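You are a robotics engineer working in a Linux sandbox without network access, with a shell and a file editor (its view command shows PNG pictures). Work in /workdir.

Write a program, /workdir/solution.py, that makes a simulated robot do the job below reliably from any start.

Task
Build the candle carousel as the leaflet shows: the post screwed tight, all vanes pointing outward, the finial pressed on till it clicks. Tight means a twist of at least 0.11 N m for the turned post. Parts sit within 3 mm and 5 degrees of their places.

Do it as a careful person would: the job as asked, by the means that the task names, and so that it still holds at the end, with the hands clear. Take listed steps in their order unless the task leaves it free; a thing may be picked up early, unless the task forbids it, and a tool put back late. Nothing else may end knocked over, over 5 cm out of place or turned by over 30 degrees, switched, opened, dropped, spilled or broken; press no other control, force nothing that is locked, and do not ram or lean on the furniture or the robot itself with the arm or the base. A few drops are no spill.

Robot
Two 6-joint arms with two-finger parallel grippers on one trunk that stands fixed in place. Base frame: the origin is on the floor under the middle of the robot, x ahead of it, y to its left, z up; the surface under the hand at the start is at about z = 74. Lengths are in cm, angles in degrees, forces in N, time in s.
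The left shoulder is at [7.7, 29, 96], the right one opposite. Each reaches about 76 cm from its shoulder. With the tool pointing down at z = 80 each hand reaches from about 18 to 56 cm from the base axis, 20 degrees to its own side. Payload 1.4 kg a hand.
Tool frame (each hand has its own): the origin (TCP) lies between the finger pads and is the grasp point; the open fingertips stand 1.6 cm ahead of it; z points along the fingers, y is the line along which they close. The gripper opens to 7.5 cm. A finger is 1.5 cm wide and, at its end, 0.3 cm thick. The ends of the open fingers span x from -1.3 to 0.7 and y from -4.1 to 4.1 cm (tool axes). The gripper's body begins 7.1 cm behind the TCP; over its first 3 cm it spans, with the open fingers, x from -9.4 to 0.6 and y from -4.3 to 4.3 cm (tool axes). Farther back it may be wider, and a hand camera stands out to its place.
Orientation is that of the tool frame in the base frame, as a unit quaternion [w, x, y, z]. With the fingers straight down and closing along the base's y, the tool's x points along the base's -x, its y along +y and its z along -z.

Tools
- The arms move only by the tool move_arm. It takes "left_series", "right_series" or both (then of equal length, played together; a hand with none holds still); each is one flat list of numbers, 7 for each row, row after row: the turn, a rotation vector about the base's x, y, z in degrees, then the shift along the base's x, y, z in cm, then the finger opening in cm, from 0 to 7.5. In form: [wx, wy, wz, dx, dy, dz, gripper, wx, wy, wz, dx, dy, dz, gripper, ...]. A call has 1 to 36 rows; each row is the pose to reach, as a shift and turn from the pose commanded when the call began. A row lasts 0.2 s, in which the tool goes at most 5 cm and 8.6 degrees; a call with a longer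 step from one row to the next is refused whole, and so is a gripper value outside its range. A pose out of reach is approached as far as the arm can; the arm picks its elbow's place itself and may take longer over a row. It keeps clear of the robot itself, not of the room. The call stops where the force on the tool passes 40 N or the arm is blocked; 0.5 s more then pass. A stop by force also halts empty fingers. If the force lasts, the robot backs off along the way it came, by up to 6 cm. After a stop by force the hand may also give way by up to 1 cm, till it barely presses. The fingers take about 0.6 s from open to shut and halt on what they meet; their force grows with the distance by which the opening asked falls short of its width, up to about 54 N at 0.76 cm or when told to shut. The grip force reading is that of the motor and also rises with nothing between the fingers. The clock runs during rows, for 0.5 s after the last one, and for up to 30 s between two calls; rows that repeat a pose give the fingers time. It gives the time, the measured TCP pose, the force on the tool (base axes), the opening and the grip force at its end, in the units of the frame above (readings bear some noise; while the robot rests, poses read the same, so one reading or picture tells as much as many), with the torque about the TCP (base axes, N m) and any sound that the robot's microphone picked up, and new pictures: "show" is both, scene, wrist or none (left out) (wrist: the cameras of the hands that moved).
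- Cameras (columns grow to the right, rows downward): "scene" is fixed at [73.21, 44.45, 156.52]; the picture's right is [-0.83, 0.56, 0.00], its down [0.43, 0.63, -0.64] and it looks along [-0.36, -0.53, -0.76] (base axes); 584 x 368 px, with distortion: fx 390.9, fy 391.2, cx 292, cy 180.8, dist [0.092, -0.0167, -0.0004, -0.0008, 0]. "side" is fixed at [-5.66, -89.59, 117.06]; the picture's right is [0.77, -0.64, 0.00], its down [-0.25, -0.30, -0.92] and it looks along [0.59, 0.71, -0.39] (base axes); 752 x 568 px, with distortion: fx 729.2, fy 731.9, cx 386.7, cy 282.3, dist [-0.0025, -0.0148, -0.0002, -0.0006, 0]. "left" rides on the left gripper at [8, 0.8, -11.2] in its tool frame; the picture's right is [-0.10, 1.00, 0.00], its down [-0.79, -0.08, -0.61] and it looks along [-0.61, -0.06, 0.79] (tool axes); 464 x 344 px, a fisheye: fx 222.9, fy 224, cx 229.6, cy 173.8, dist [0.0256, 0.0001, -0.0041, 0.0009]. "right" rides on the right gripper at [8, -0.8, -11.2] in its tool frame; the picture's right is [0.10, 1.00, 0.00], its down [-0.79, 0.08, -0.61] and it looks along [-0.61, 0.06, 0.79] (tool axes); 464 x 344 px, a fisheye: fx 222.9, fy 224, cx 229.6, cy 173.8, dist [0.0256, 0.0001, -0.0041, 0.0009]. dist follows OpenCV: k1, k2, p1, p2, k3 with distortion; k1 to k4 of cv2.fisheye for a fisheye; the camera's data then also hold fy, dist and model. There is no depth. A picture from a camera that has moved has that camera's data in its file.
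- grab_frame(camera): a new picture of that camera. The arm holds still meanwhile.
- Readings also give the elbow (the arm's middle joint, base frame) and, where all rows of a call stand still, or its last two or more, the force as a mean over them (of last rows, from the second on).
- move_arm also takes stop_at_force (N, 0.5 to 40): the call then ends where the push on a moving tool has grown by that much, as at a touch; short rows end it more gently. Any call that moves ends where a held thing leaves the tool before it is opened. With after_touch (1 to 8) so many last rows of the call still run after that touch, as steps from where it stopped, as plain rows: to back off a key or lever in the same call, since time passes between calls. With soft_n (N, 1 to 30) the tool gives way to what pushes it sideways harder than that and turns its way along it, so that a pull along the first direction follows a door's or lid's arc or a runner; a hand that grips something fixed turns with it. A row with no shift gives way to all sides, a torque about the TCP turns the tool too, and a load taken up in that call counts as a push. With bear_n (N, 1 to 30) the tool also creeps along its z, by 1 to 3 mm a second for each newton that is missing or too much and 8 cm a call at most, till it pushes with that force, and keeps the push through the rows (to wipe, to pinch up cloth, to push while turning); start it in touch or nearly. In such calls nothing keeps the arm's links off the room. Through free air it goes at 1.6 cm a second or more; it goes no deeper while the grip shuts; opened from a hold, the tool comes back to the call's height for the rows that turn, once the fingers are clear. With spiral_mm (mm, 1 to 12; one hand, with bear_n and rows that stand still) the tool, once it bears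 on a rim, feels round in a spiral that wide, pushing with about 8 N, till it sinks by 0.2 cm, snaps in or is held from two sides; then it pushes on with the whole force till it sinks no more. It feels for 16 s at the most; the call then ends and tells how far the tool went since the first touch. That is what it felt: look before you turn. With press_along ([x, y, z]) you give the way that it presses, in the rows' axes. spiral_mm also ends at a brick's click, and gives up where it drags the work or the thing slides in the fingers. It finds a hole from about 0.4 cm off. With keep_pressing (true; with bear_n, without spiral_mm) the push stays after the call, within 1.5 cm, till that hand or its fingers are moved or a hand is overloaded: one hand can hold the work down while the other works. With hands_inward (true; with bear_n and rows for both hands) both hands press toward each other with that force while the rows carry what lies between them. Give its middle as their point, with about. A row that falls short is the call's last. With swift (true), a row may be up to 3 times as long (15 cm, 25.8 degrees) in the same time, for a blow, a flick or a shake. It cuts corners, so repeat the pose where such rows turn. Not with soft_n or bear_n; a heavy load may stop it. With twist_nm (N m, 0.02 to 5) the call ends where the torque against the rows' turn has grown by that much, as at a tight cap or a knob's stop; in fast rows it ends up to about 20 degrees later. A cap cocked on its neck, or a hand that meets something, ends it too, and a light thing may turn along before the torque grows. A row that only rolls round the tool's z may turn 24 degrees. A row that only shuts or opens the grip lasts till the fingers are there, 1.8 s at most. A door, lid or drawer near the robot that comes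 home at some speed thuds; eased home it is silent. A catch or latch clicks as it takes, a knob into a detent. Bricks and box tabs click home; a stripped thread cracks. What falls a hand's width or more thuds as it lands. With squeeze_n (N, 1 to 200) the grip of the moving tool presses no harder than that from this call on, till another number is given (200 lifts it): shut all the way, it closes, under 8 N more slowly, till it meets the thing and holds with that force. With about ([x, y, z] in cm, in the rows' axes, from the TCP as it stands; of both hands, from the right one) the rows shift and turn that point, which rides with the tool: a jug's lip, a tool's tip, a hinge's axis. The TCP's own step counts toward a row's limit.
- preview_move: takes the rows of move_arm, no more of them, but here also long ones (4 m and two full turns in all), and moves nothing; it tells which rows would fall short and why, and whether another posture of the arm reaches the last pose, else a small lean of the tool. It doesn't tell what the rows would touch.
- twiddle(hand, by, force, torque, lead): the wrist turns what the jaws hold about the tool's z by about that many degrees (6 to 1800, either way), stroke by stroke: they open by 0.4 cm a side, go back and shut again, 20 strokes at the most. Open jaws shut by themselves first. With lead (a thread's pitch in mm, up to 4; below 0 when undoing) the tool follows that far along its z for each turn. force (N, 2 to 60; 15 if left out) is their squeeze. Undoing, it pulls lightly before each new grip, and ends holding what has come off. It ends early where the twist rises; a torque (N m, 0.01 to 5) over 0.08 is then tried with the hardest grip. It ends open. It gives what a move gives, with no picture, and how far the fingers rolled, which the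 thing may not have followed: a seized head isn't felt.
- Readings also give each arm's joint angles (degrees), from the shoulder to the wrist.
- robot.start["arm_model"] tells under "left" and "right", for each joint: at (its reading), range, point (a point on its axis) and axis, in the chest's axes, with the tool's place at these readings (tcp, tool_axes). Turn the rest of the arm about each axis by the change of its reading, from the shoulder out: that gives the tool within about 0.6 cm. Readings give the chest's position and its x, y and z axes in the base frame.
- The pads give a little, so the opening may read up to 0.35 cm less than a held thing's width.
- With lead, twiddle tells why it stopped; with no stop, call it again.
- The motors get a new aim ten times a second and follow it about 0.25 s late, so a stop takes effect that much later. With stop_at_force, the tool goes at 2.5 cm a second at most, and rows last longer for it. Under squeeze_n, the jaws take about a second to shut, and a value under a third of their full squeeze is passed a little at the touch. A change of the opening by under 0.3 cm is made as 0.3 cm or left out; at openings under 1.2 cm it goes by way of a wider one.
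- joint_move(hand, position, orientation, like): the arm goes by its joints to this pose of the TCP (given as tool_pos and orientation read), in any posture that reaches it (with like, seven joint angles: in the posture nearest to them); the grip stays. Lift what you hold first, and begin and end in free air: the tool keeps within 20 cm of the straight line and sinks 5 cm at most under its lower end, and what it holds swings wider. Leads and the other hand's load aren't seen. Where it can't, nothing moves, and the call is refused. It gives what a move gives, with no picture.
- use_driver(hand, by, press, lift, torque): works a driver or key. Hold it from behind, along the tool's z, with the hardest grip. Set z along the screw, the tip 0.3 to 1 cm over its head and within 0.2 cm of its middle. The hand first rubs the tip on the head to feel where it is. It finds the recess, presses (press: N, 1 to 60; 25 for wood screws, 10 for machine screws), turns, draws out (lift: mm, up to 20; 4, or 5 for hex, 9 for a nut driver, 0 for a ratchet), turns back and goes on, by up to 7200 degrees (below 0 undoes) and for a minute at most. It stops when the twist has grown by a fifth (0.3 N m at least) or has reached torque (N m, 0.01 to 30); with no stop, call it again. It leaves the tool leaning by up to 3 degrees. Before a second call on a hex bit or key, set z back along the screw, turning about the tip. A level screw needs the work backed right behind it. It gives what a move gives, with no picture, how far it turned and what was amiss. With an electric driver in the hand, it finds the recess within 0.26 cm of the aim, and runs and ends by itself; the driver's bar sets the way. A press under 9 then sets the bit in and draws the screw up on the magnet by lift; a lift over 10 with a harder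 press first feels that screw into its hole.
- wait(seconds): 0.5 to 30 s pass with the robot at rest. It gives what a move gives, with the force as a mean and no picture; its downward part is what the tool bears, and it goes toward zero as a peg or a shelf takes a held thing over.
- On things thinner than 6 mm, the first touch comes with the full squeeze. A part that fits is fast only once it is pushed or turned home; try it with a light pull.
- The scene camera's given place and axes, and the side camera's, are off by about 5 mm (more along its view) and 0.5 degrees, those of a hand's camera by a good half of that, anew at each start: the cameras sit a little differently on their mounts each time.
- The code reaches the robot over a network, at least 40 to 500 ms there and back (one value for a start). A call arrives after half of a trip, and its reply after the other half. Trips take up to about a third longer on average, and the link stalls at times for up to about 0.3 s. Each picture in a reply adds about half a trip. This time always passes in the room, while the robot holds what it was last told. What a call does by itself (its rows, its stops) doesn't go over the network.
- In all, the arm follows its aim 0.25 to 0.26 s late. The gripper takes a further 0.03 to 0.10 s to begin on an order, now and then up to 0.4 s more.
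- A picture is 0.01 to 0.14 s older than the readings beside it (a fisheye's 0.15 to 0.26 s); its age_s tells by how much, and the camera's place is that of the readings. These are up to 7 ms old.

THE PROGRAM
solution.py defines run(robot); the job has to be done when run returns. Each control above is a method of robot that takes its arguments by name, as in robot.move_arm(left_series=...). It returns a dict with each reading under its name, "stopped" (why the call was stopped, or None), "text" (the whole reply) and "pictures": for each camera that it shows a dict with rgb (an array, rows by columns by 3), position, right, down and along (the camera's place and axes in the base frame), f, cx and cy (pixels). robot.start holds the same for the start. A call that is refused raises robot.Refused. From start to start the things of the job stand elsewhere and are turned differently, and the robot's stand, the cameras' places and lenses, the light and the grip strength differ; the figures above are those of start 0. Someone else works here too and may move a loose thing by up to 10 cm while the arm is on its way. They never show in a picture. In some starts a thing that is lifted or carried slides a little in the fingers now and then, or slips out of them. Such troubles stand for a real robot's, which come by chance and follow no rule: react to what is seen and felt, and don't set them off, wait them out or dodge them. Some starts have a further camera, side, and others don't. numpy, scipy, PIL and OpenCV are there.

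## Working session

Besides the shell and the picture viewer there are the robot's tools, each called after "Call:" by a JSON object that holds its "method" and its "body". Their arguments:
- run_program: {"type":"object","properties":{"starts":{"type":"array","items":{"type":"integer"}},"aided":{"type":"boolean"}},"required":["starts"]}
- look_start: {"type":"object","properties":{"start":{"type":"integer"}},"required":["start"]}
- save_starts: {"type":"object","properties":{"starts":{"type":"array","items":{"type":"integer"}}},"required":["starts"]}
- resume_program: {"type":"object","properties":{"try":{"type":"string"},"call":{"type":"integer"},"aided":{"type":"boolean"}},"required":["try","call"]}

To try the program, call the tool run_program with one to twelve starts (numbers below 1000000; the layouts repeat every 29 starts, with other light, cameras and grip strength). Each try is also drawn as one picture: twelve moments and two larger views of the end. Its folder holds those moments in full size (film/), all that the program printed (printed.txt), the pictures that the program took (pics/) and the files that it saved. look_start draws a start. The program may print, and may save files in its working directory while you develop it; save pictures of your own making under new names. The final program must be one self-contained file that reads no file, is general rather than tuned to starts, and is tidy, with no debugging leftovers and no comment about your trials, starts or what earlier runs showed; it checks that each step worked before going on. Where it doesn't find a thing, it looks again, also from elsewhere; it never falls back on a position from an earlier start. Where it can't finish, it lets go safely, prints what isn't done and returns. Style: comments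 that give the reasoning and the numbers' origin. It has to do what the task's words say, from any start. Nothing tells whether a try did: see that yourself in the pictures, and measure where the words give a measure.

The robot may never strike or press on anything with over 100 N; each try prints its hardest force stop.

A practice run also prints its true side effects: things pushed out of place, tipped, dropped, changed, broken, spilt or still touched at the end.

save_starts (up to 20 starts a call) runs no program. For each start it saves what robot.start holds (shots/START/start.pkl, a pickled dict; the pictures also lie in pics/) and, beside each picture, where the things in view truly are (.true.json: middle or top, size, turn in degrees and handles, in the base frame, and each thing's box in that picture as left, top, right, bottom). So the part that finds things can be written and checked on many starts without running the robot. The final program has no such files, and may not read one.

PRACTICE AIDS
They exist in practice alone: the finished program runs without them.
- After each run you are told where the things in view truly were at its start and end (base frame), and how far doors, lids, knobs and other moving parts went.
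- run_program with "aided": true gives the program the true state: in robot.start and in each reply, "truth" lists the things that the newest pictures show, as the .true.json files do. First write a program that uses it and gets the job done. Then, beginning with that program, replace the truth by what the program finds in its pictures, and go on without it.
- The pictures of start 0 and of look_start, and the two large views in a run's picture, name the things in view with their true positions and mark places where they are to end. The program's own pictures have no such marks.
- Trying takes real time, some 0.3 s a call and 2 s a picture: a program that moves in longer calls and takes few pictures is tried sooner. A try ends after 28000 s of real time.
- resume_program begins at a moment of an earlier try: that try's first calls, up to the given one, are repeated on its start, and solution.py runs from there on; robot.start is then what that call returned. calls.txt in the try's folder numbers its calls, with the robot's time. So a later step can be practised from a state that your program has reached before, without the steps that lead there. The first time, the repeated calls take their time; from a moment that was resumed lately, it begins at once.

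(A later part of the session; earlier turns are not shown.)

```bash
cd /workdir; cat src/80_hands.py
```

```text
# ---------------------------------------------------------------------------------------------
# Handling: choosing grasps, picking parts up and putting them down.
# ---------------------------------------------------------------------------------------------

BACK_OFF, LIFT = 3.5, 3.0       # cm from which a hand comes to a part, and a part to its place
ABSENT = 0.33                   # a thing that is there shows 0.6 to 0.9 of its edges; chance gives 0.2
EMPTY = 0.07                    # the fingers' gap with nothing between; a vane's blade reads 0.13
ANYWHERE = ()                   # in place of the poses in which to put a part down
HOP = 2.5                       # what speaks against putting a part down on the way (see rate)


def below(share, limit):
    return share is not None and share < limit


class Lost(Failed):
    """A part is not where it was thought to be."""

    def __init__(self, part):
        super().__init__(f"the {part.kind} is not where it was")
        self.part = part


class Blocked(Failed):
    """No hand can get at a part."""

    def __init__(self, part):
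        super().__init__(f"no way was found to take the {part.kind}")
        self.part = part


class Hands(Survey):
    site = None     # where the carousel is built

    # ----- planning -----

    def wheel(self):
        """The vanes in the hub. Plans for the next one leave them out, as they can be spun aside."""
        return [t for t in self.parts if t.kind == "vane" and t.host]

    def wheel_to_come(self, part):
        """The space that the vanes will fill by the time that this part is wanted."""
        clouds = [drum(11.8, 17.2, 19.8) + self.site] * (part.kind in ("vane", "finial"))
        return Solids.around(*clouds)

    def rate(self, arm, poses, grasps, which, scene, rise=LIFT, slew=0):
        """What speaks against holding a part at each of its poses (..., 4, 4) in each of the grasps:
        joints near their ends and little room. Infinite where the hand can't get there and away."""
        tools = slewed(poses[..., None, :, :] @ grasps.poses[which], slew)
        shape, tools = tools.shape[:-2], tools.reshape(-1, 4, 4)
        opening = np.broadcast_to(grasps.opening_for(which, slew), shape).ravel()
        cost, k = np.zeros(len(tools)), np.arange(len(tools))
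        for up, back, least, weight in ((0, 0, 0.08, 0.1), (0, BACK_OFF, 0.4, 0.2), (rise, 0, 0.2, 0.2),
                                        (rise / 2, 0, 0.08, 0.05), (0, BACK_OFF / 2, 0.08, 0.05)):
            joints = arm.solve(shift(z=up) @ tools[k] @ shift(z=-back))
            spare = spare_range(joints)
            k, joints, spare = k[spare > 0], joints[spare > 0], spare[spare > 0]
            room = self.room(arm, joints, scene, opening[k]) if len(k) else spare
            cost[k] += 0.9 / (spare + 2) + weight / np.maximum(room, least)
            k = k[room > least]
        # A hand that leans over to the other's side is in the way of that one's camera.
        out, across = np.full(len(tools), np.inf), -arm.side * (tools[:, 1, :3] @ [-4.4, 0, -12])
        out[k] = (cost + 0.04 * np.maximum(across + 3, 0))[k]
        return out.reshape(shape)

    def free_spots(self, part, scene, spacing):
        """Points on the bench top, and how much room there is round each. The edges are given a wide
        berth: what is nudged over one is gone for good."""
        points = self.bench_points(spacing, 0.0)
        local = moved(inverse(self.bench.pose), points)
        return points, np.min([scene.clearance(spheres(points + UP)[:, None], 12), local[:, 0] - 1.5,
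                               BENCH_HALF_WIDTH - 4 - np.abs(local[:, 1]),
                               norm(points - self.site) - (12 if part.kind != "base" else -np.inf)], 0)

    def rests(self, part, scene):
        """Poses in which the part could be put down, each in all the turns that look the same."""
        ways = [] if part.kind == "vane" else [ROUND]
        if part.kind in LIES:
            flips = turn(Z, [0] if part.kind == "vane" else [0, 180])
            yaws = turn(Z, np.arange(0, 360, 20) + self.random.uniform(0, 20))
            # A rocked finial offers fewer grasps; every other try reckons with that.
            lies = ROCKED if part.kind == "finial" and part.tries % 2 else LIES[part.kind]
            ways += [yaw @ lies @ flips for yaw in yaws]
        elif part.tilt > 45:
            ways += [yaw @ tipped @ ROUND for yaw in ROUND[::3] for tipped in TIPPED.get(part.kind, ())]
        points, free = self.free_spots(part, scene, 1.5)
        nearest, out = KDTree(points[:, :2]), []
        for way in ways:
            middle = moved(way[0], part.shape.middle[None])[0] * (1, 1, 0)
            off, k = nearest.query(points[:, None, :2] + (moved(way[0], part.shape.marks[:16]) - middle)[:, :2])
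            slack = (free[k] - off).min(1) - 1.2
            for arm in self.arms:       # with room round it, and about 39 cm out, where the hand is most nimble
                worth = np.minimum(slack, 3) - np.abs(norm(points[:, :2] - (6, 30 * arm.side)) - 39) / 4
                worth = np.where(slack > 0, worth + self.random.uniform(0, part.tries, len(points)), -np.inf)
                for _ in range(5 if way is ROUND else 3):
                    if worth.max() > -6:
                        spot = points[np.argmax(worth)]
                        out.append(shift(*(spot - middle)) @ way)
                        worth[norm(points - spot) < 8] = -np.inf
        if not out:
            raise Failed(f"there is no free spot for the {part.kind}")
        return out

    def neighbours(self, part, without=()):
        """The other loose parts. They are known less well than the racks, and a touch would move them."""
        return Solids.join(t.solids() for t in self.parts if t is not part and t not in without and not t.host)

    def picks(self, part, slew=0, without=(), more=()):
        """What speaks against each arm's taking the part, in each of its turns, in each grasp."""
        grasps, scene = GRASPS[part.kind], Solids.join([self.obstacles(but=[part] * (not slew) + list(without)), *more])
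        poses, every = part.pose @ grasps.turns, slice(None)
        hands = carried(slewed(poses[:, None] @ grasps.poses, slew), hand_spheres(grasps.opening_for(every, slew)))
        crowding = 1.5 * (1 - self.neighbours(part, without).clearance(hands, 1))
        return grasps.cost + crowding + [self.rate(arm, poses, grasps, every, scene, LIFT, slew) for arm in self.arms]

    def choose(self, part, seats, rise, clear_site=False):
        """How to go on with a loose part: how to take it (see pick), and where to put it down first
        (None if it can go straight to a seat)."""
        grasps, scene = GRASPS[part.kind], self.obstacles(but=[part])
        every, fitting = np.arange(len(grasps.cost)), np.flatnonzero(grasps.fits)
        if part.kind not in ("vane", "base", "hub") and part.tilt > 3:     # so that the pads can close level
            part.pose, part.anchor = frame(-UP, part.pose[:3, 2], part.pose[:3, 3]), None
        if part.anchor is None:     # nothing lies in the bench top, whatever a far look said
            part.pose = shift(z=max(-self.bench.height_of(part), 0)) @ part.pose
        picks = self.picks(part)
        finish = np.full((2, len(every)), np.inf)
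        at_seat = self.obstacles(but=[part] + self.wheel()) if part.kind == "vane" else scene
        finish[:, fitting] = [self.rate(arm, seats, grasps, fitting, at_seat, rise).min(0) for arm in self.arms]
        onward, spot = finish + (np.inf if clear_site else 0), np.full(finish.shape, -1)
        if (picks.min(1) + onward).min() > (HOP + 3 if part.kind != "base" else 99):
            rests = self.rests(part, scene)
            first = np.cumsum([0] + [len(r) for r in rests[:-1]])
            crowded = Solids.join([scene, self.neighbours(part).grown(0.7)]
                                  + [self.wheel_to_come(part)] * (clear_site or bool(self.wheel())))
            at = np.array([np.minimum.reduceat(self.rate(arm, np.concatenate(rests), grasps, every, crowded), first)
                           for arm in self.arms])
            later = finish if np.isfinite(finish).any() else np.where(grasps.fits, 0, np.inf)[None]
            for _ in range(3):      # the least still to come from each rest, over up to three more picks
                rest_cost = (at + grasps.cost + later[:, None]).min((0, 2)) + HOP
                via = at + rest_cost[:, None]
                later = np.minimum(later, via.min(1))
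            spot = np.where(via.min(1) < onward, via.argmin(1), -1)
            onward = np.minimum(onward, via.min(1))
        # A far part that lies crosswise is taken askew, which only does for moving it.
        askew = ((0,), (15, -15), (30, -30), (45, -45))[:1 if part.tilt < 20 or part.kind == "base" else 4]
        # If no grasp leads anywhere, even with its neighbours moved, it is let fall in the open.
        for anyhow, slews in product((False, True)[:1 + (part.tries > 0 and part.kind != "base")], askew):
            if slews[0]:
                onward, spot = via.min(1), via.argmin(1)
            total = np.array([self.picks(part, slew) if slew else picks for slew in slews])
            total += 0 if anyhow else onward[:, None]
            total += self.random.uniform(0, 1.5 * part.tries, total.shape)      # after a failure, try another way
            if np.isfinite(total.min()):
                s, a, k, g = np.unravel_index(np.argmin(total), total.shape)
                rest = ANYWHERE if anyhow else None if spot[a, g] < 0 else rests[spot[a, g]]
                return (self.arms[a], g, grasps.turns[k], slews[s]), rest
        raise Blocked(part)

    # ----- looking closely -----

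    def match(self, views, doubts, reaches, guesses=()):
        """Fit the things in doubts, and the cameras, to the views. Returns for each thing how well the
        pictures bear it out, or None if they show too little of it."""
        marks = [t for t in self.things() if t not in doubts and (t.in_hand is None or t in [v.arm.held for v in views])
                 and min(norm(t.middle - v.pose[:3, 3]) for v in views) < 30 + t.shape.size]

        def state():
            return [(v, "slip", v.slip) for v in views] + [(t, name, getattr(t, name)) for t in self.parts
                                                           for name in ("pose", "seat", "in_hand", "anchor")]

        def fitted(start, doubts, reaches):
            for entry in start:
                setattr(*entry)
            adjust(views, doubts, self.things(), reaches, marks)
            scene = Solids.join(t.solids() for t in self.things())
            shares = {t: support(views, t, scene) for t in doubts}
            worth = sum(share * min(count, 60) for share, count in shares.values())
            return worth, {t: share if count > 12 else None for t, (share, count) in shares.items()}, state()

        before = state()
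        worth, shares, after = fitted(before, doubts, reaches)
        worst = min(doubts, key=lambda t: 1 if shares[t] is None else shares[t])
        if below(shares[worst], 0.8 if worst.rocks else 0.55):      # it may have moved beyond the fit's reach
            cameras = [(v, "slip", v.slip) for v in views]      # or it went astray while these were still off
            fitted(before, doubts, ())
            loose, changes = {**doubts, worst: worst.doubt}, [cameras, *worst.other_guesses(), *guesses]
            best = max((fitted(before + change, loose, (9, 6, 3, 2)) for change in changes), key=lambda fit: fit[0])
            trace("guessed", worst.kind, round(shares[worst], 2), round(worth), round(best[0]))
            # A held part would also gain by merely showing more of itself from behind the fingers.
            if best[0] > worth + 5 and (worst.in_hand is None or not below(best[1][worst], shares[worst] + 0.08)):
                worth, shares, after = best
        fitted(after, doubts, ())
        for hub in doubts:      # a bare hub looks much the same however it has spun, but for its holes
            if hub.kind == "hub" and hub.host and not any(t.host is hub for t in self.parts) and shares[hub]:
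                turn_to_holes(views, hub)
                if support(views, hub, Solids.join(t.solids() for t in self.things()))[0] > shares[hub] + 0.02:
                    trace("HOLES", numbers(inverse(hub.host.pose @ hub.seat) @ hub.pose))
                    hub.seat, hub.anchor = inverse(hub.host.pose) @ hub.pose, None
                carry_along(self.parts)
        return shares

    def look(self, arms, doubts, reaches=(7, 5, 3, 2), guesses=()):
        """Take a picture with each of these hands, match it, and correct the hand's place by it."""
        self.views = [self.snap(arm) for arm in arms]
        shares = self.match(self.views, doubts, reaches, guesses)
        for view in self.views:
            view.arm.fix = motion(numbers(view.pose @ inverse(view.model) @ view.fix))     # kept a true rotation
        return shares

    def expect(self, arms, doubts, reaches=(7, 5, 3, 2), guesses=()):
        """Look, and raise Lost for a thing that plainly isn't there."""
        before = {t: (t.pose, t.seat) for t in doubts}
        shares = self.look(arms, doubts, reaches, guesses)
        trace("look", " ".join(f"{t.kind} {shares[t] and round(shares[t], 2)} {np.round(t.pose[:3, 3] - before[t][0][:3, 3], 2)}" for t in doubts))
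        for t, share in shares.items():
            if below(share, ABSENT):
                shot(self, t, 6)
                t.pose, t.seat = before[t]
                carry_along(self.parts)
                raise Lost(t)
        return shares

    # ----- picking and placing -----

    def set_grip(self, arm, opening, **options):
        arm.grip = float(np.clip(opening, 0, 7.5))
        for _ in range(2):
            with suppress(Stopped):     # as when the pads slip off an edge; the opening will tell
                return self.send(arm, np.array([arm.aim] * 3), **options)

    def shut(self, arm, squeeze):
        """Under a set squeeze the jaws take a second, which is two such calls."""
        for _ in range(2):
            self.set_grip(arm, 0, squeeze_n=squeeze)

    def reach(self, arm, T, opening=None, but=()):
        """Bring the tool to a pose by a free way, with the other arm out of it."""
        arm.fix = np.eye(4)
        if opening is not None:
            arm.grip = arm.gap = opening
        goal = arm.solve(T)
        if spare_range(goal) < -3:
            raise Failed(f"the {arm.name} arm can't reach that far")
        other = self.other(arm)
        if other.held is None and other.solids().clearance(arm.spheres(goal), 9) < 8:
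            self.rest(other)
        if not self.travel(arm, goal, but):
            self.rest(other)
            if not self.travel(arm, goal, but):
                raise Failed(f"the {arm.name} arm has no free way")

    def retreat(self, arm, way):
        """Shift the tool by this, or by as much of it as the arm's range allows."""
        for share in (1, 0.75, 0.5, 0.25):
            if spare_range(arm.solve(shift(*share * way) @ arm.pose)) > -4:
                return self.glide(arm, shift(*share * way) @ arm.pose)

    def close_on(self, arm, tool, squeeze, width):
        """Shut the fingers at this tool pose. Tells whether they hold something of that width; the
        pads give by up to 0.35 cm under the hardest grip."""
        self.glide(arm, tool, 0.3)
        self.trim(arm, tool, FINGERTIP * UP, (2, 2, 2, 0.13, 0.13, 0.11), 3)
        self.shut(arm, squeeze)
        trace("closed", arm.gap, numbers(inverse(tool) @ arm.pose))
        return arm.gap > EMPTY and (-0.4 if squeeze > 100 else -0.25) < arm.gap - width < 0.25

    def pick(self, part, arm, grasp, twist, slew):
        grasps = GRASPS[part.kind]
        hold, opening = twist @ grasps.poses[grasp], grasps.opening_for(grasp, slew)
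        planned = slewed(part.pose @ hold, slew)

        def tool():
            """It follows the part as that is seen better, but not so far that the plan no longer holds."""
            T = slewed(part.pose @ hold, slew)
            joints = arm.solve(T[None])
            if (spare_range(joints)[0] < -5 or norm(numbers(inverse(planned) @ T)[:3]) > 20
                    or self.room(arm, joints, self.obstacles(but=[part]), opening)[0] < -0.35):
                raise Failed(f"the {part.kind} lies otherwise than it seemed")
            return T

        trace("pick", part.kind, arm.name, grasp, slew, np.round(part.middle, 1), round(angle((part.pose @ hold)[:3, 2], -UP)))
        self.reach(arm, planned @ shift(z=-BACK_OFF), opening)
        self.expect([arm], {part: part.doubt / 2})
        self.glide(arm, tool() @ shift(z=-1.2))
        with suppress(Lost):        # in the hand's shade too little of it may show; the fingers will tell
            self.expect([arm], {part: part.doubt / 4}, (4, 3, 2))
        if not self.close_on(arm, tool(), grasps.squeeze, grasps.width[grasp]):
            self.let_go(arm, max(opening, arm.gap + 1.5))
            raise Lost(part)
        # The pads square the part up and centre it; in their plane it stays where it lay.
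        slid = numbers(inverse(arm.pose) @ slewed(part.pose @ hold, slew)) * (0, 1, 0, 1, 0, 1)
        arm.held, arm.grasp, arm.grasp_spoilt = part, grasp, False
        if part.kind not in ("base", "hub"):    # it has no holes round it, so its turn may be counted from the grasp
            hold = grasps.poses[grasp]
        part.in_hand = part.anchor = motion(slid) @ inverse(hold)
        askew = [inverse(slewed(arm.pose, left)) @ arm.pose @ part.in_hand
                 for left in np.linspace(0, slew, 1 + abs(slew) // 8)[1:]]
        self.retreat(arm, LIFT * UP)
        self.expect([arm], {part: CARRIED}, guesses=[[(part, "in_hand", T), (part, "anchor", T)] for T in askew])

    def let_go(self, arm, opening):
        """Open and draw back along the fingers."""
        if arm.held is not None:
            arm.held.in_hand = arm.held.anchor = None
            arm.held = None
        self.set_grip(arm, opening)
        self.retreat(arm, -BACK_OFF * arm.pose[:3, 2])

    def best_of(self, arm, poses, rise):
        """That one of the held part's possible poses which suits the arm best, as it now holds it."""
        part, grasps = arm.held, GRASPS[arm.held.kind]
        as_held = Grasps([(inverse(part.in_hand), grasps.width[arm.grasp], grasps.slack[arm.grasp], 0, True)], 0)
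        scene = self.obstacles(but=[part])
        cost = self.rate(arm, poses, as_held, [0], scene, rise)[:, 0]
        if not np.isfinite(cost.min()):     # it sits a little otherwise than planned
            joints = arm.solve(poses @ as_held.poses[0])
            cost = np.where(spare_range(joints) > -3, 0, np.inf)
            cost[cost == 0] = -self.room(arm, joints[cost == 0], scene, as_held.opening[0])
            if cost.min() > 0.15:
                raise Failed(f"the {part.kind} can't be brought to its place as it is held")
        return int(np.argmin(cost))

    def landing(self, arm, poses):
        """The best of these poses on the bench, and how far over it the part must be let go for the
        fingers to keep clear."""
        for drop in (0, 0.35):
            with suppress(Failed):
                return poses[self.best_of(arm, shift(z=drop) @ poses, LIFT)], drop
        return poses[self.best_of(arm, shift(z=0.8) @ poses, LIFT)], 0.8

    def anywhere(self, arm):
        """Poses to get rid of the held part: as it would stand or lie, or else as it is held, to topple as it will."""
        part, scene = arm.held, self.obstacles(but=[arm.held])
        for upright in (True, False)[part.kind == "vane":]:
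            with suppress(Failed):
                poses = np.concatenate([T for T in self.rests(part, scene) if T[0, 2, 2] > 0.99 or not upright])
                self.landing(arm, poses)
                return poses
        lowest = min(*moved(part.pose, part.shape.points)[:, 2], *carried(arm.pose, hand_spheres(arm.gap))[:, 2])
        spots, free = self.free_spots(part, scene, 4.0)
        spots = spots[free > min(part.shape.size + 4, free.max() - 1)]
        return (shift(*spots.T)[:, None] @ ROUND @ shift(*-part.middle[:2], -lowest) @ part.pose).reshape(-1, 4, 4)

    def put_down(self, arm, poses=ANYWHERE):
        part = arm.held
        if poses is ANYWHERE:
            arm.grasp_spoilt, poses = True, self.anywhere(arm)
        pose, drop = self.landing(arm, poses)
        trace("put", part.kind, np.round(pose[:3, 3], 1), round(angle(pose[:3, 2], UP)), drop)
        self.reach(arm, shift(z=LIFT) @ pose @ inverse(part.in_hand))
        try:
            self.expect([arm], {part: CARRIED})
        except Lost:
            if not arm.grasp_spoilt:
                raise
            drop = 0.8      # however it sits between the fingers, it has to be got rid of
        self.glide(arm, shift(z=drop + 0.7) @ pose @ inverse(part.in_hand))
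        self.glide(arm, shift(z=drop - 0.25) @ pose @ inverse(part.in_hand), 0.25, learn=False)
        trace("down", numbers(inverse(pose) @ part.pose))
        self.glide(arm, arm.pose, learn=False)      # or the hand would plunge as it opens
        yaw = numbers(part.pose @ inverse(pose))[2]
        part.pose = shift(*(part.pose - pose)[:2, 3]) @ shift(*pose[:3, 3]) @ turn(Z, yaw) @ shift(*-pose[:3, 3]) @ pose
        self.let_go(arm, max(GRASPS[part.kind].opening[arm.grasp], arm.gap + 1.1))
        self.expect([arm], {part: STANDING * (1 if part.tilt < 1 else (30, 30, 1, 1, 1, 5))}, (12, 7, 4, 2))

    def move_aside(self, part, seats):
        """Put a part down at a free spot, from which it is easy to take it to one of the seats."""
        self.current = part
        take, rest = self.choose(part, seats, LIFT, clear_site=True)
        self.pick(part, *take)
        self.put_down(take[0], rest)

    def fetch(self, part, seats, rise, make_ready=None):
        """Get the part into a hand in a grasp that can take it to one of the seats. Returns the arm.
        make_ready(arm, grasp) is called while both hands are still free."""
        for arm in self.arms:
            if arm.held is part:
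                return arm
            if arm.held is not None:
                self.put_down(arm)
        for _ in range(5):
            take, rest = self.choose(part, seats, rise)
            if rest is None and make_ready:
                make_ready(*take[:2])
            self.pick(part, *take)
            if rest is None:
                return take[0]
            self.put_down(take[0], rest)
        raise Failed(f"the {part.kind} could not be turned the right way")
```

```bash
cd /workdir; cat src/90_job.py
```

```text
# ---------------------------------------------------------------------------------------------
# The job, in the leaflet's order.
# ---------------------------------------------------------------------------------------------

ORDER = ("post", "socket", "taper", "hub", "vane", "finial")


class Job(Fitter):
    base_set = post_tight = holes_known = checked = False
    unsure = False      # whether what is built has to be looked over before going on
    current = None      # the part in work
    blocked = None      # a part that no hand could get at

    def choose_site(self):
        """Between the racks, where both hands reach and one can stand upright over the post."""
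        points = moved(self.bench.pose, box(np.arange(7, 22, 0.5), np.arange(-12, 12, 0.5), (0,)))
        points = points[self.bench.solids().clearance(spheres(points + UP)[:, None], 15) > 10.3]
        near, far = np.sort(cdist(points[:, :2], [(6, 30), (6, -30)])).T
        overhang = np.maximum(10.5 - moved(inverse(self.bench.pose), points)[:, 0], 0)
        cost = np.maximum(near - 42, 0) + 0.15 * np.abs(far - 44) + 0.3 * overhang + np.maximum(33 - points[:, 0], 0)
        self.site = points[np.argmin(cost)]

    def seats_at_site(self, kind):
        """The poses in which a part of this kind may come to sit, before the base is there."""
        hub = BASE_TOP + POST_SHOULDER
        seat = {"base": shift(), "post": shift(z=BASE_TOP), "socket": BASE_HOLES @ shift(z=-DISH),
                "taper": BASE_HOLES @ shift(z=CUP_FLOOR - DISH), "hub": shift(z=hub), "vane": shift(z=hub) @ HUB_HOLES,
                "finial": shift(z=hub + HUB_BOSS)}[kind]
        return shift(*self.site) @ (seat[..., None, :, :] @ ROUND).reshape(-1, 4, 4)

    def set_base(self):
        """Clear the site, and bring the base there by its stud."""
        self.current, seats = self.the("base"), self.seats_at_site("base")
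        in_the_way = [t for t in self.parts if t.kind != "base"
                      and norm((moved(t.pose, t.shape.marks) - self.site)[:, :2]).min() < 12]
        if in_the_way and self.current.in_hand is None:
            part = min(in_the_way, key=lambda t: (t.tries, -t.middle[2]))
            return self.move_aside(part, self.seats_at_site(part.kind))
        self.put_down(self.fetch(self.current, seats, LIFT), seats)
        self.base_set = True

    def find_holes(self):
        """The base may have turned along as the post came tight."""
        base = self.the("base")
        points, known = moved(base.pose, circle(norm(BASE_HOLES[0, :2, 3]), BASE_TOP + 0.1, 12)), np.zeros((12, 3, 3))
        eyes = [arm for arm in self.arms if self.viewpoint(arm, points, known, (16, 26), self.the("post").solids())]
        if not eyes:
            raise Failed("no view of the base's holes")
        self.look(eyes, {base: STANDING})
        turn_to_holes(self.views, base)
        self.expect(eyes, {base: STANDING / 2})
        self.holes_known = True

    def places(self, kind, turns=ROUND):
        """The free places for a part of this kind, each as a host and a seat in that."""
        host, height = {"post": ("base", BASE_TOP + THREAD), "socket": ("base", -DISH), "taper": ("socket", CUP_FLOOR),
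                        "hub": ("post", POST_SHOULDER), "vane": ("hub", 0), "finial": ("hub", HUB_BOSS)}[kind]
        hosts = [t for t in self.built() if t.kind == host]
        if kind in ("socket", "vane"):
            holes = [(t, hole) for t in hosts for hole in self.free_holes(t)]
        else:
            holes = [(t, np.eye(4)) for t in hosts if not any(p.host is t and p.kind == kind for p in self.parts)]
        turns = turns[:1] if kind == "vane" else turns
        return [(t, hole @ shift(z=height) @ turned) for t, hole in holes for turned in turns]

    def fit(self, part):
        self.current, rise = part, ENTRY[part.kind] + HOVER

        def poses():
            return np.array([host.pose @ seat for host, seat in self.places(part.kind)])

        if part.kind == "vane":
            arm = self.fetch(part, self.the("hub").pose @ ROUND @ HUB_HOLES[0], rise, self.spin_for)
        else:
            arm = self.fetch(part, poses(), rise)
        host, seat = self.places(part.kind)[self.best_of(arm, poses(), rise)]
        self.clicked = False
        self.enter(arm, host, seat)
        for push in (9, 15) * (part.kind == "finial"):
            if not self.clicked:
                self.sink(arm, host, seat, push)
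        self.leave(arm, host, seat)

    def tighten(self, post):
        self.current, post.anchor = post, None
        self.screw(post)
        if post.seat[2, 3] > BASE_TOP + 0.8 * THREAD:
            raise Failed("the post is stiff before it is down")
        post.seat = post.anchor = shift(z=BASE_TOP)
        carry_along(self.parts)
        self.post_tight = True

    def hemmed_in(self):
        """The loose parts that would be hard to get at under the vanes."""
        near = [t for t in self.loose() if t.in_hand is None and t.tries < 3 and norm((t.middle - self.site)[:2]) < 32]
        return [t for t in near if self.picks(t, more=[self.wheel_to_come(t)]).min() > self.picks(t).min() + HOP]

    # ----- checking, and getting over mishaps -----

    def built(self):
        return [t for t in self.parts if t.line()[-1].kind == "base"]

    def turns(self):
        """Guesses at the turn of the base and hub: their holes on dark spots, which leaves 4 or 6 ways."""
        guesses = []
        for thing in (t for t in self.built() if t.kind in ("base", "hub")):
            probe = Thing(thing.kind, thing.pose)
            turn_to_holes(self.views, probe)
            name, pose = ("seat", inverse(thing.host.pose) @ probe.pose) if thing.host else ("pose", probe.pose)
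            guesses += [[(thing, name, pose @ turn(Z, yaw))] for yaw in range(0, 360, 60 if thing.host else 90)]
        return guesses

    def find_base(self):
        """The base has been moved; what is fitted to it has gone along."""
        base = self.the("base")
        was = base.pose
        base.pose = shift(z=-TABLE) @ was       # out of the way of the search
        carry_along(self.parts)
        self.parts.remove(base)
        try:
            self.recover(was[:3, 3])
            was = self.the("base").pose
            self.parts.remove(self.the("base"))
        finally:
            base.pose = was
            self.parts.append(base)
            carry_along(self.parts)
        if self.the("post").host:
            self.site = base.pose[:3, 3]
        self.base_set &= norm(base.pose[:3, 3] - self.site) < 2 and base.tilt < 1

    def find_seated(self):
        """A part that is missing may sit in its place after all."""
        for kind in ORDER:
            for host, seat in self.places(kind, ROUND[:1]) * (kind in self.missing()):
                part = Thing(kind, host.pose @ seat)
                share = settle(self.views, part, self.things())
                trace("seated?", kind, round(share, 2), numbers(inverse(host.pose @ seat) @ part.pose))
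                if share > 0.5 and norm((part.pose - host.pose @ seat)[:3, 3]) < 0.4 and kind in self.missing():
                    part.host, part.seat = host, inverse(host.pose) @ part.pose
                    self.parts.append(part)

    def inspect(self):
        """Look what is built over from all sides. A part that isn't seen in its place counts as loose
        again, if it is found elsewhere."""
        for _ in range(2):
            built, self.views = self.built(), []
            points = np.vstack([moved(t.pose, spread(t.shape.halo, 12 if t.kind == "base" else 3)) for t in built])
            self.sweep(points, np.zeros((len(points), 3, 3)), 3, (18, 30))
            if not self.views:
                raise Failed("no view of the carousel")
            for _ in range(2):
                shares = self.match(self.views, {t: t.doubt for t in built}, (9, 6, 4, 3, 2), self.turns())
            trace("inspect", [(t.kind, shares[t] and round(shares[t], 2)) for t in built])
            if not below(shares[self.the("base")], 0.45):
                break
            self.find_base()
        gone = [t for t in built if any(below(shares[h], ABSENT) for h in t.line()
                                        if h.kind != "base" and not (h.kind == "post" and self.post_tight))]
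        self.parts = [t for t in self.parts if t not in gone]
        self.find_seated()
        with suppress(Failed):
            self.recover(self.the("base").middle if gone else self.last_seen)
        for thing in gone:
            if thing.kind in self.missing() and thing.host in self.parts + gone:
                self.parts.append(thing)
        self.unsure = False

    def forget(self, part):
        """A part isn't where it was thought to be."""
        if part.host or part.kind == "base":
            self.unsure = True
        elif part in self.parts:
            self.parts.remove(part)
            self.last_seen, self.tries[part.kind] = part.middle, part.tries

    def regroup(self, failure):
        """Get the hands out of what they were doing, and note what has to be found again."""
        part, lost = self.current, failure.part if isinstance(failure, Lost) else None
        self.current = None
        if part is not None:
            part.tries += 1
        if lost is not None and lost.in_hand is None:
            self.forget(lost)
        self.holes_known &= any(t.kind == "socket" and t.host for t in self.parts)
        self.unsure |= self.base_set and any(norm((a.pose[:3, 3] - self.site)[:2]) < 13 for a in self.arms)
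        for arm in self.arms:
            held = arm.held
            if held is not None:
                self.shut(arm, GRASPS[held.kind].squeeze)
                if arm.gap < EMPTY:
                    held.in_hand = held.anchor = arm.held = None
                    if held.kind == "base":
                        held.pose = frame(held.pose[:3, 0], UP, np.r_[held.pose[:2, 3], TABLE])
                    self.forget(held)
                elif held is lost or held.tries % 2 == 0 or not self.base_set or not GRASPS[held.kind].fits[arm.grasp]:
                    arm.grasp_spoilt = held.kind != "base"
            with suppress(Failed):
                if arm.held is not None:
                    self.retreat(arm, LIFT * UP)
                elif arm.grip == 0 or self.obstacles(arm).clearance(carried(arm.pose, hand_spheres(arm.gap))) < 0.8:
                    self.let_go(arm, arm.gap + 1.2 * (arm.grip == 0))
        if isinstance(failure, Blocked):
            self.blocked = failure.part

    def unblock(self, part):
        """If loose parts close by keep the hands from a part, move away the one that does so most."""
        points = spheres(moved(part.pose, part.shape.marks))
        near = sorted((t for t in self.loose() if t is not part and t.solids().clearance(points, 15) < 14),
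                      key=lambda t: t.solids().clearance(points, 15) + 3 * t.tries)

        def ways(without):
            slews = (0,) if part.tilt < 20 else (0, 30, -30)
            return sum(np.isfinite(self.picks(part, slew, without)).sum() for slew in slews)

        if near and ways(near) > ways([]):
            neighbour = max(near[:4], key=lambda t: ways([t]) / (1 + 9 * t.tries))
            self.move_aside(neighbour, self.seats_at_site(neighbour.kind))

    # ----- the whole -----

    def loose(self):
        return [t for kind in ORDER for t in self.parts if t.kind == kind and not t.host]

    def step(self):
        """Do the next thing that isn't done. Tells whether there was one."""
        self.current, loose = None, self.loose()
        spoilt = [arm for arm in self.arms if arm.held is not None and arm.grasp_spoilt]
        adrift = [arm for arm in self.arms if arm.adrift]
        if adrift:      # the joint move was refused where it stood
            with suppress(Failed):
                self.rest(adrift[0])
            self.renew_aim(adrift[0])
            if adrift[0].adrift:
                raise Failed(f"the {adrift[0].name} arm's commanded pose is unknown")
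        elif self.site is None:
            self.survey()
            self.choose_site()
        elif self.unsure and self.the("base").in_hand is None:
            self.inspect()
        elif self.missing():
            self.unsure = self.base_set     # should it not be found on the bench, it may be on the carousel
            self.recover(self.last_seen)
            self.unsure = False
        elif spoilt:
            self.current = spoilt[0].held
            self.put_down(spoilt[0])
        elif self.blocked:
            part, self.blocked = self.blocked, None
            self.unblock(part)
        elif not self.base_set:
            self.set_base()
        elif self.the("post").host and not self.post_tight:
            self.tighten(self.the("post"))
        elif self.post_tight and not self.holes_known:
            self.find_holes()
        elif loose and loose[0].kind == "vane" and not self.wheel() and (hemmed_in := self.hemmed_in()):
            self.move_aside(hemmed_in[0], self.seats_at_site(hemmed_in[0].kind))
        elif loose:     # of its kind: one in a hand or on the carousel, else the least troublesome, else the topmost
            self.fit(min((t for t in loose if t.kind == loose[0].kind), key=lambda t: (
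                t.in_hand is None, t.tries - 2 * (norm((t.middle - self.site)[:2]) < 10), -t.middle[2])))
        elif not self.clicked:
            self.current = self.the("finial")
            self.press(self.current)
        elif not self.checked:
            self.inspect()
            self.checked = not self.loose()
        else:
            return False
        return True

    def work(self):
        """Go through the steps. Returns None when all is done, else the failure that ended it."""
        failure, failures = None, []
        for _ in range(200):    # a job without setbacks has about 30 steps
            try:
                if failure:
                    self.regroup(failure)
                    failure = None
                if not self.step():
                    return None
                save_step(self)
            except Exception as error:      # whatever it was, the way on is to look again
                failure = error
                failures.append(str(error))
                print("Setback:", error)
                trace_failure(self, error)
                if len(failures) >= 40 or failures[-8:].count(str(error)) >= (4 if self.missing() else 7):
                    return error
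        return Failed("the steps led in a circle")

    def stand_clear(self):
        """Put down whatever is held, and take both hands away."""
        with suppress(Exception):
            self.regroup(None)
        for arm in self.arms:
            if arm.held is not None and arm.held.kind != "base":
                with suppress(Exception):
                    self.put_down(arm)
            if arm.held is not None:
                with suppress(Exception):
                    self.glide(arm, shift(z=TABLE - moved(arm.held.pose, arm.held.shape.points)[:, 2].min()) @ arm.pose)
                with suppress(Exception):
                    self.let_go(arm, arm.gap + 1.5)
        for arm in self.arms * 2:       # twice, as one may be in the other's way
            with suppress(Exception):
                self.rest(arm)


def run(robot):
    job = Job(robot)
    failure = job.work()
    job.stand_clear()
    if failure is None:
        return print("The carousel is built.")
    undone = [t.kind for t in job.loose()] + job.missing()
    undone += ["screwing the post tight"] * (not job.post_tight) + ["the finial's click"] * (not job.clicked)
    print(f"Gave up because {failure}. Not done: {', '.join(undone) or 'the last check'}.")
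```

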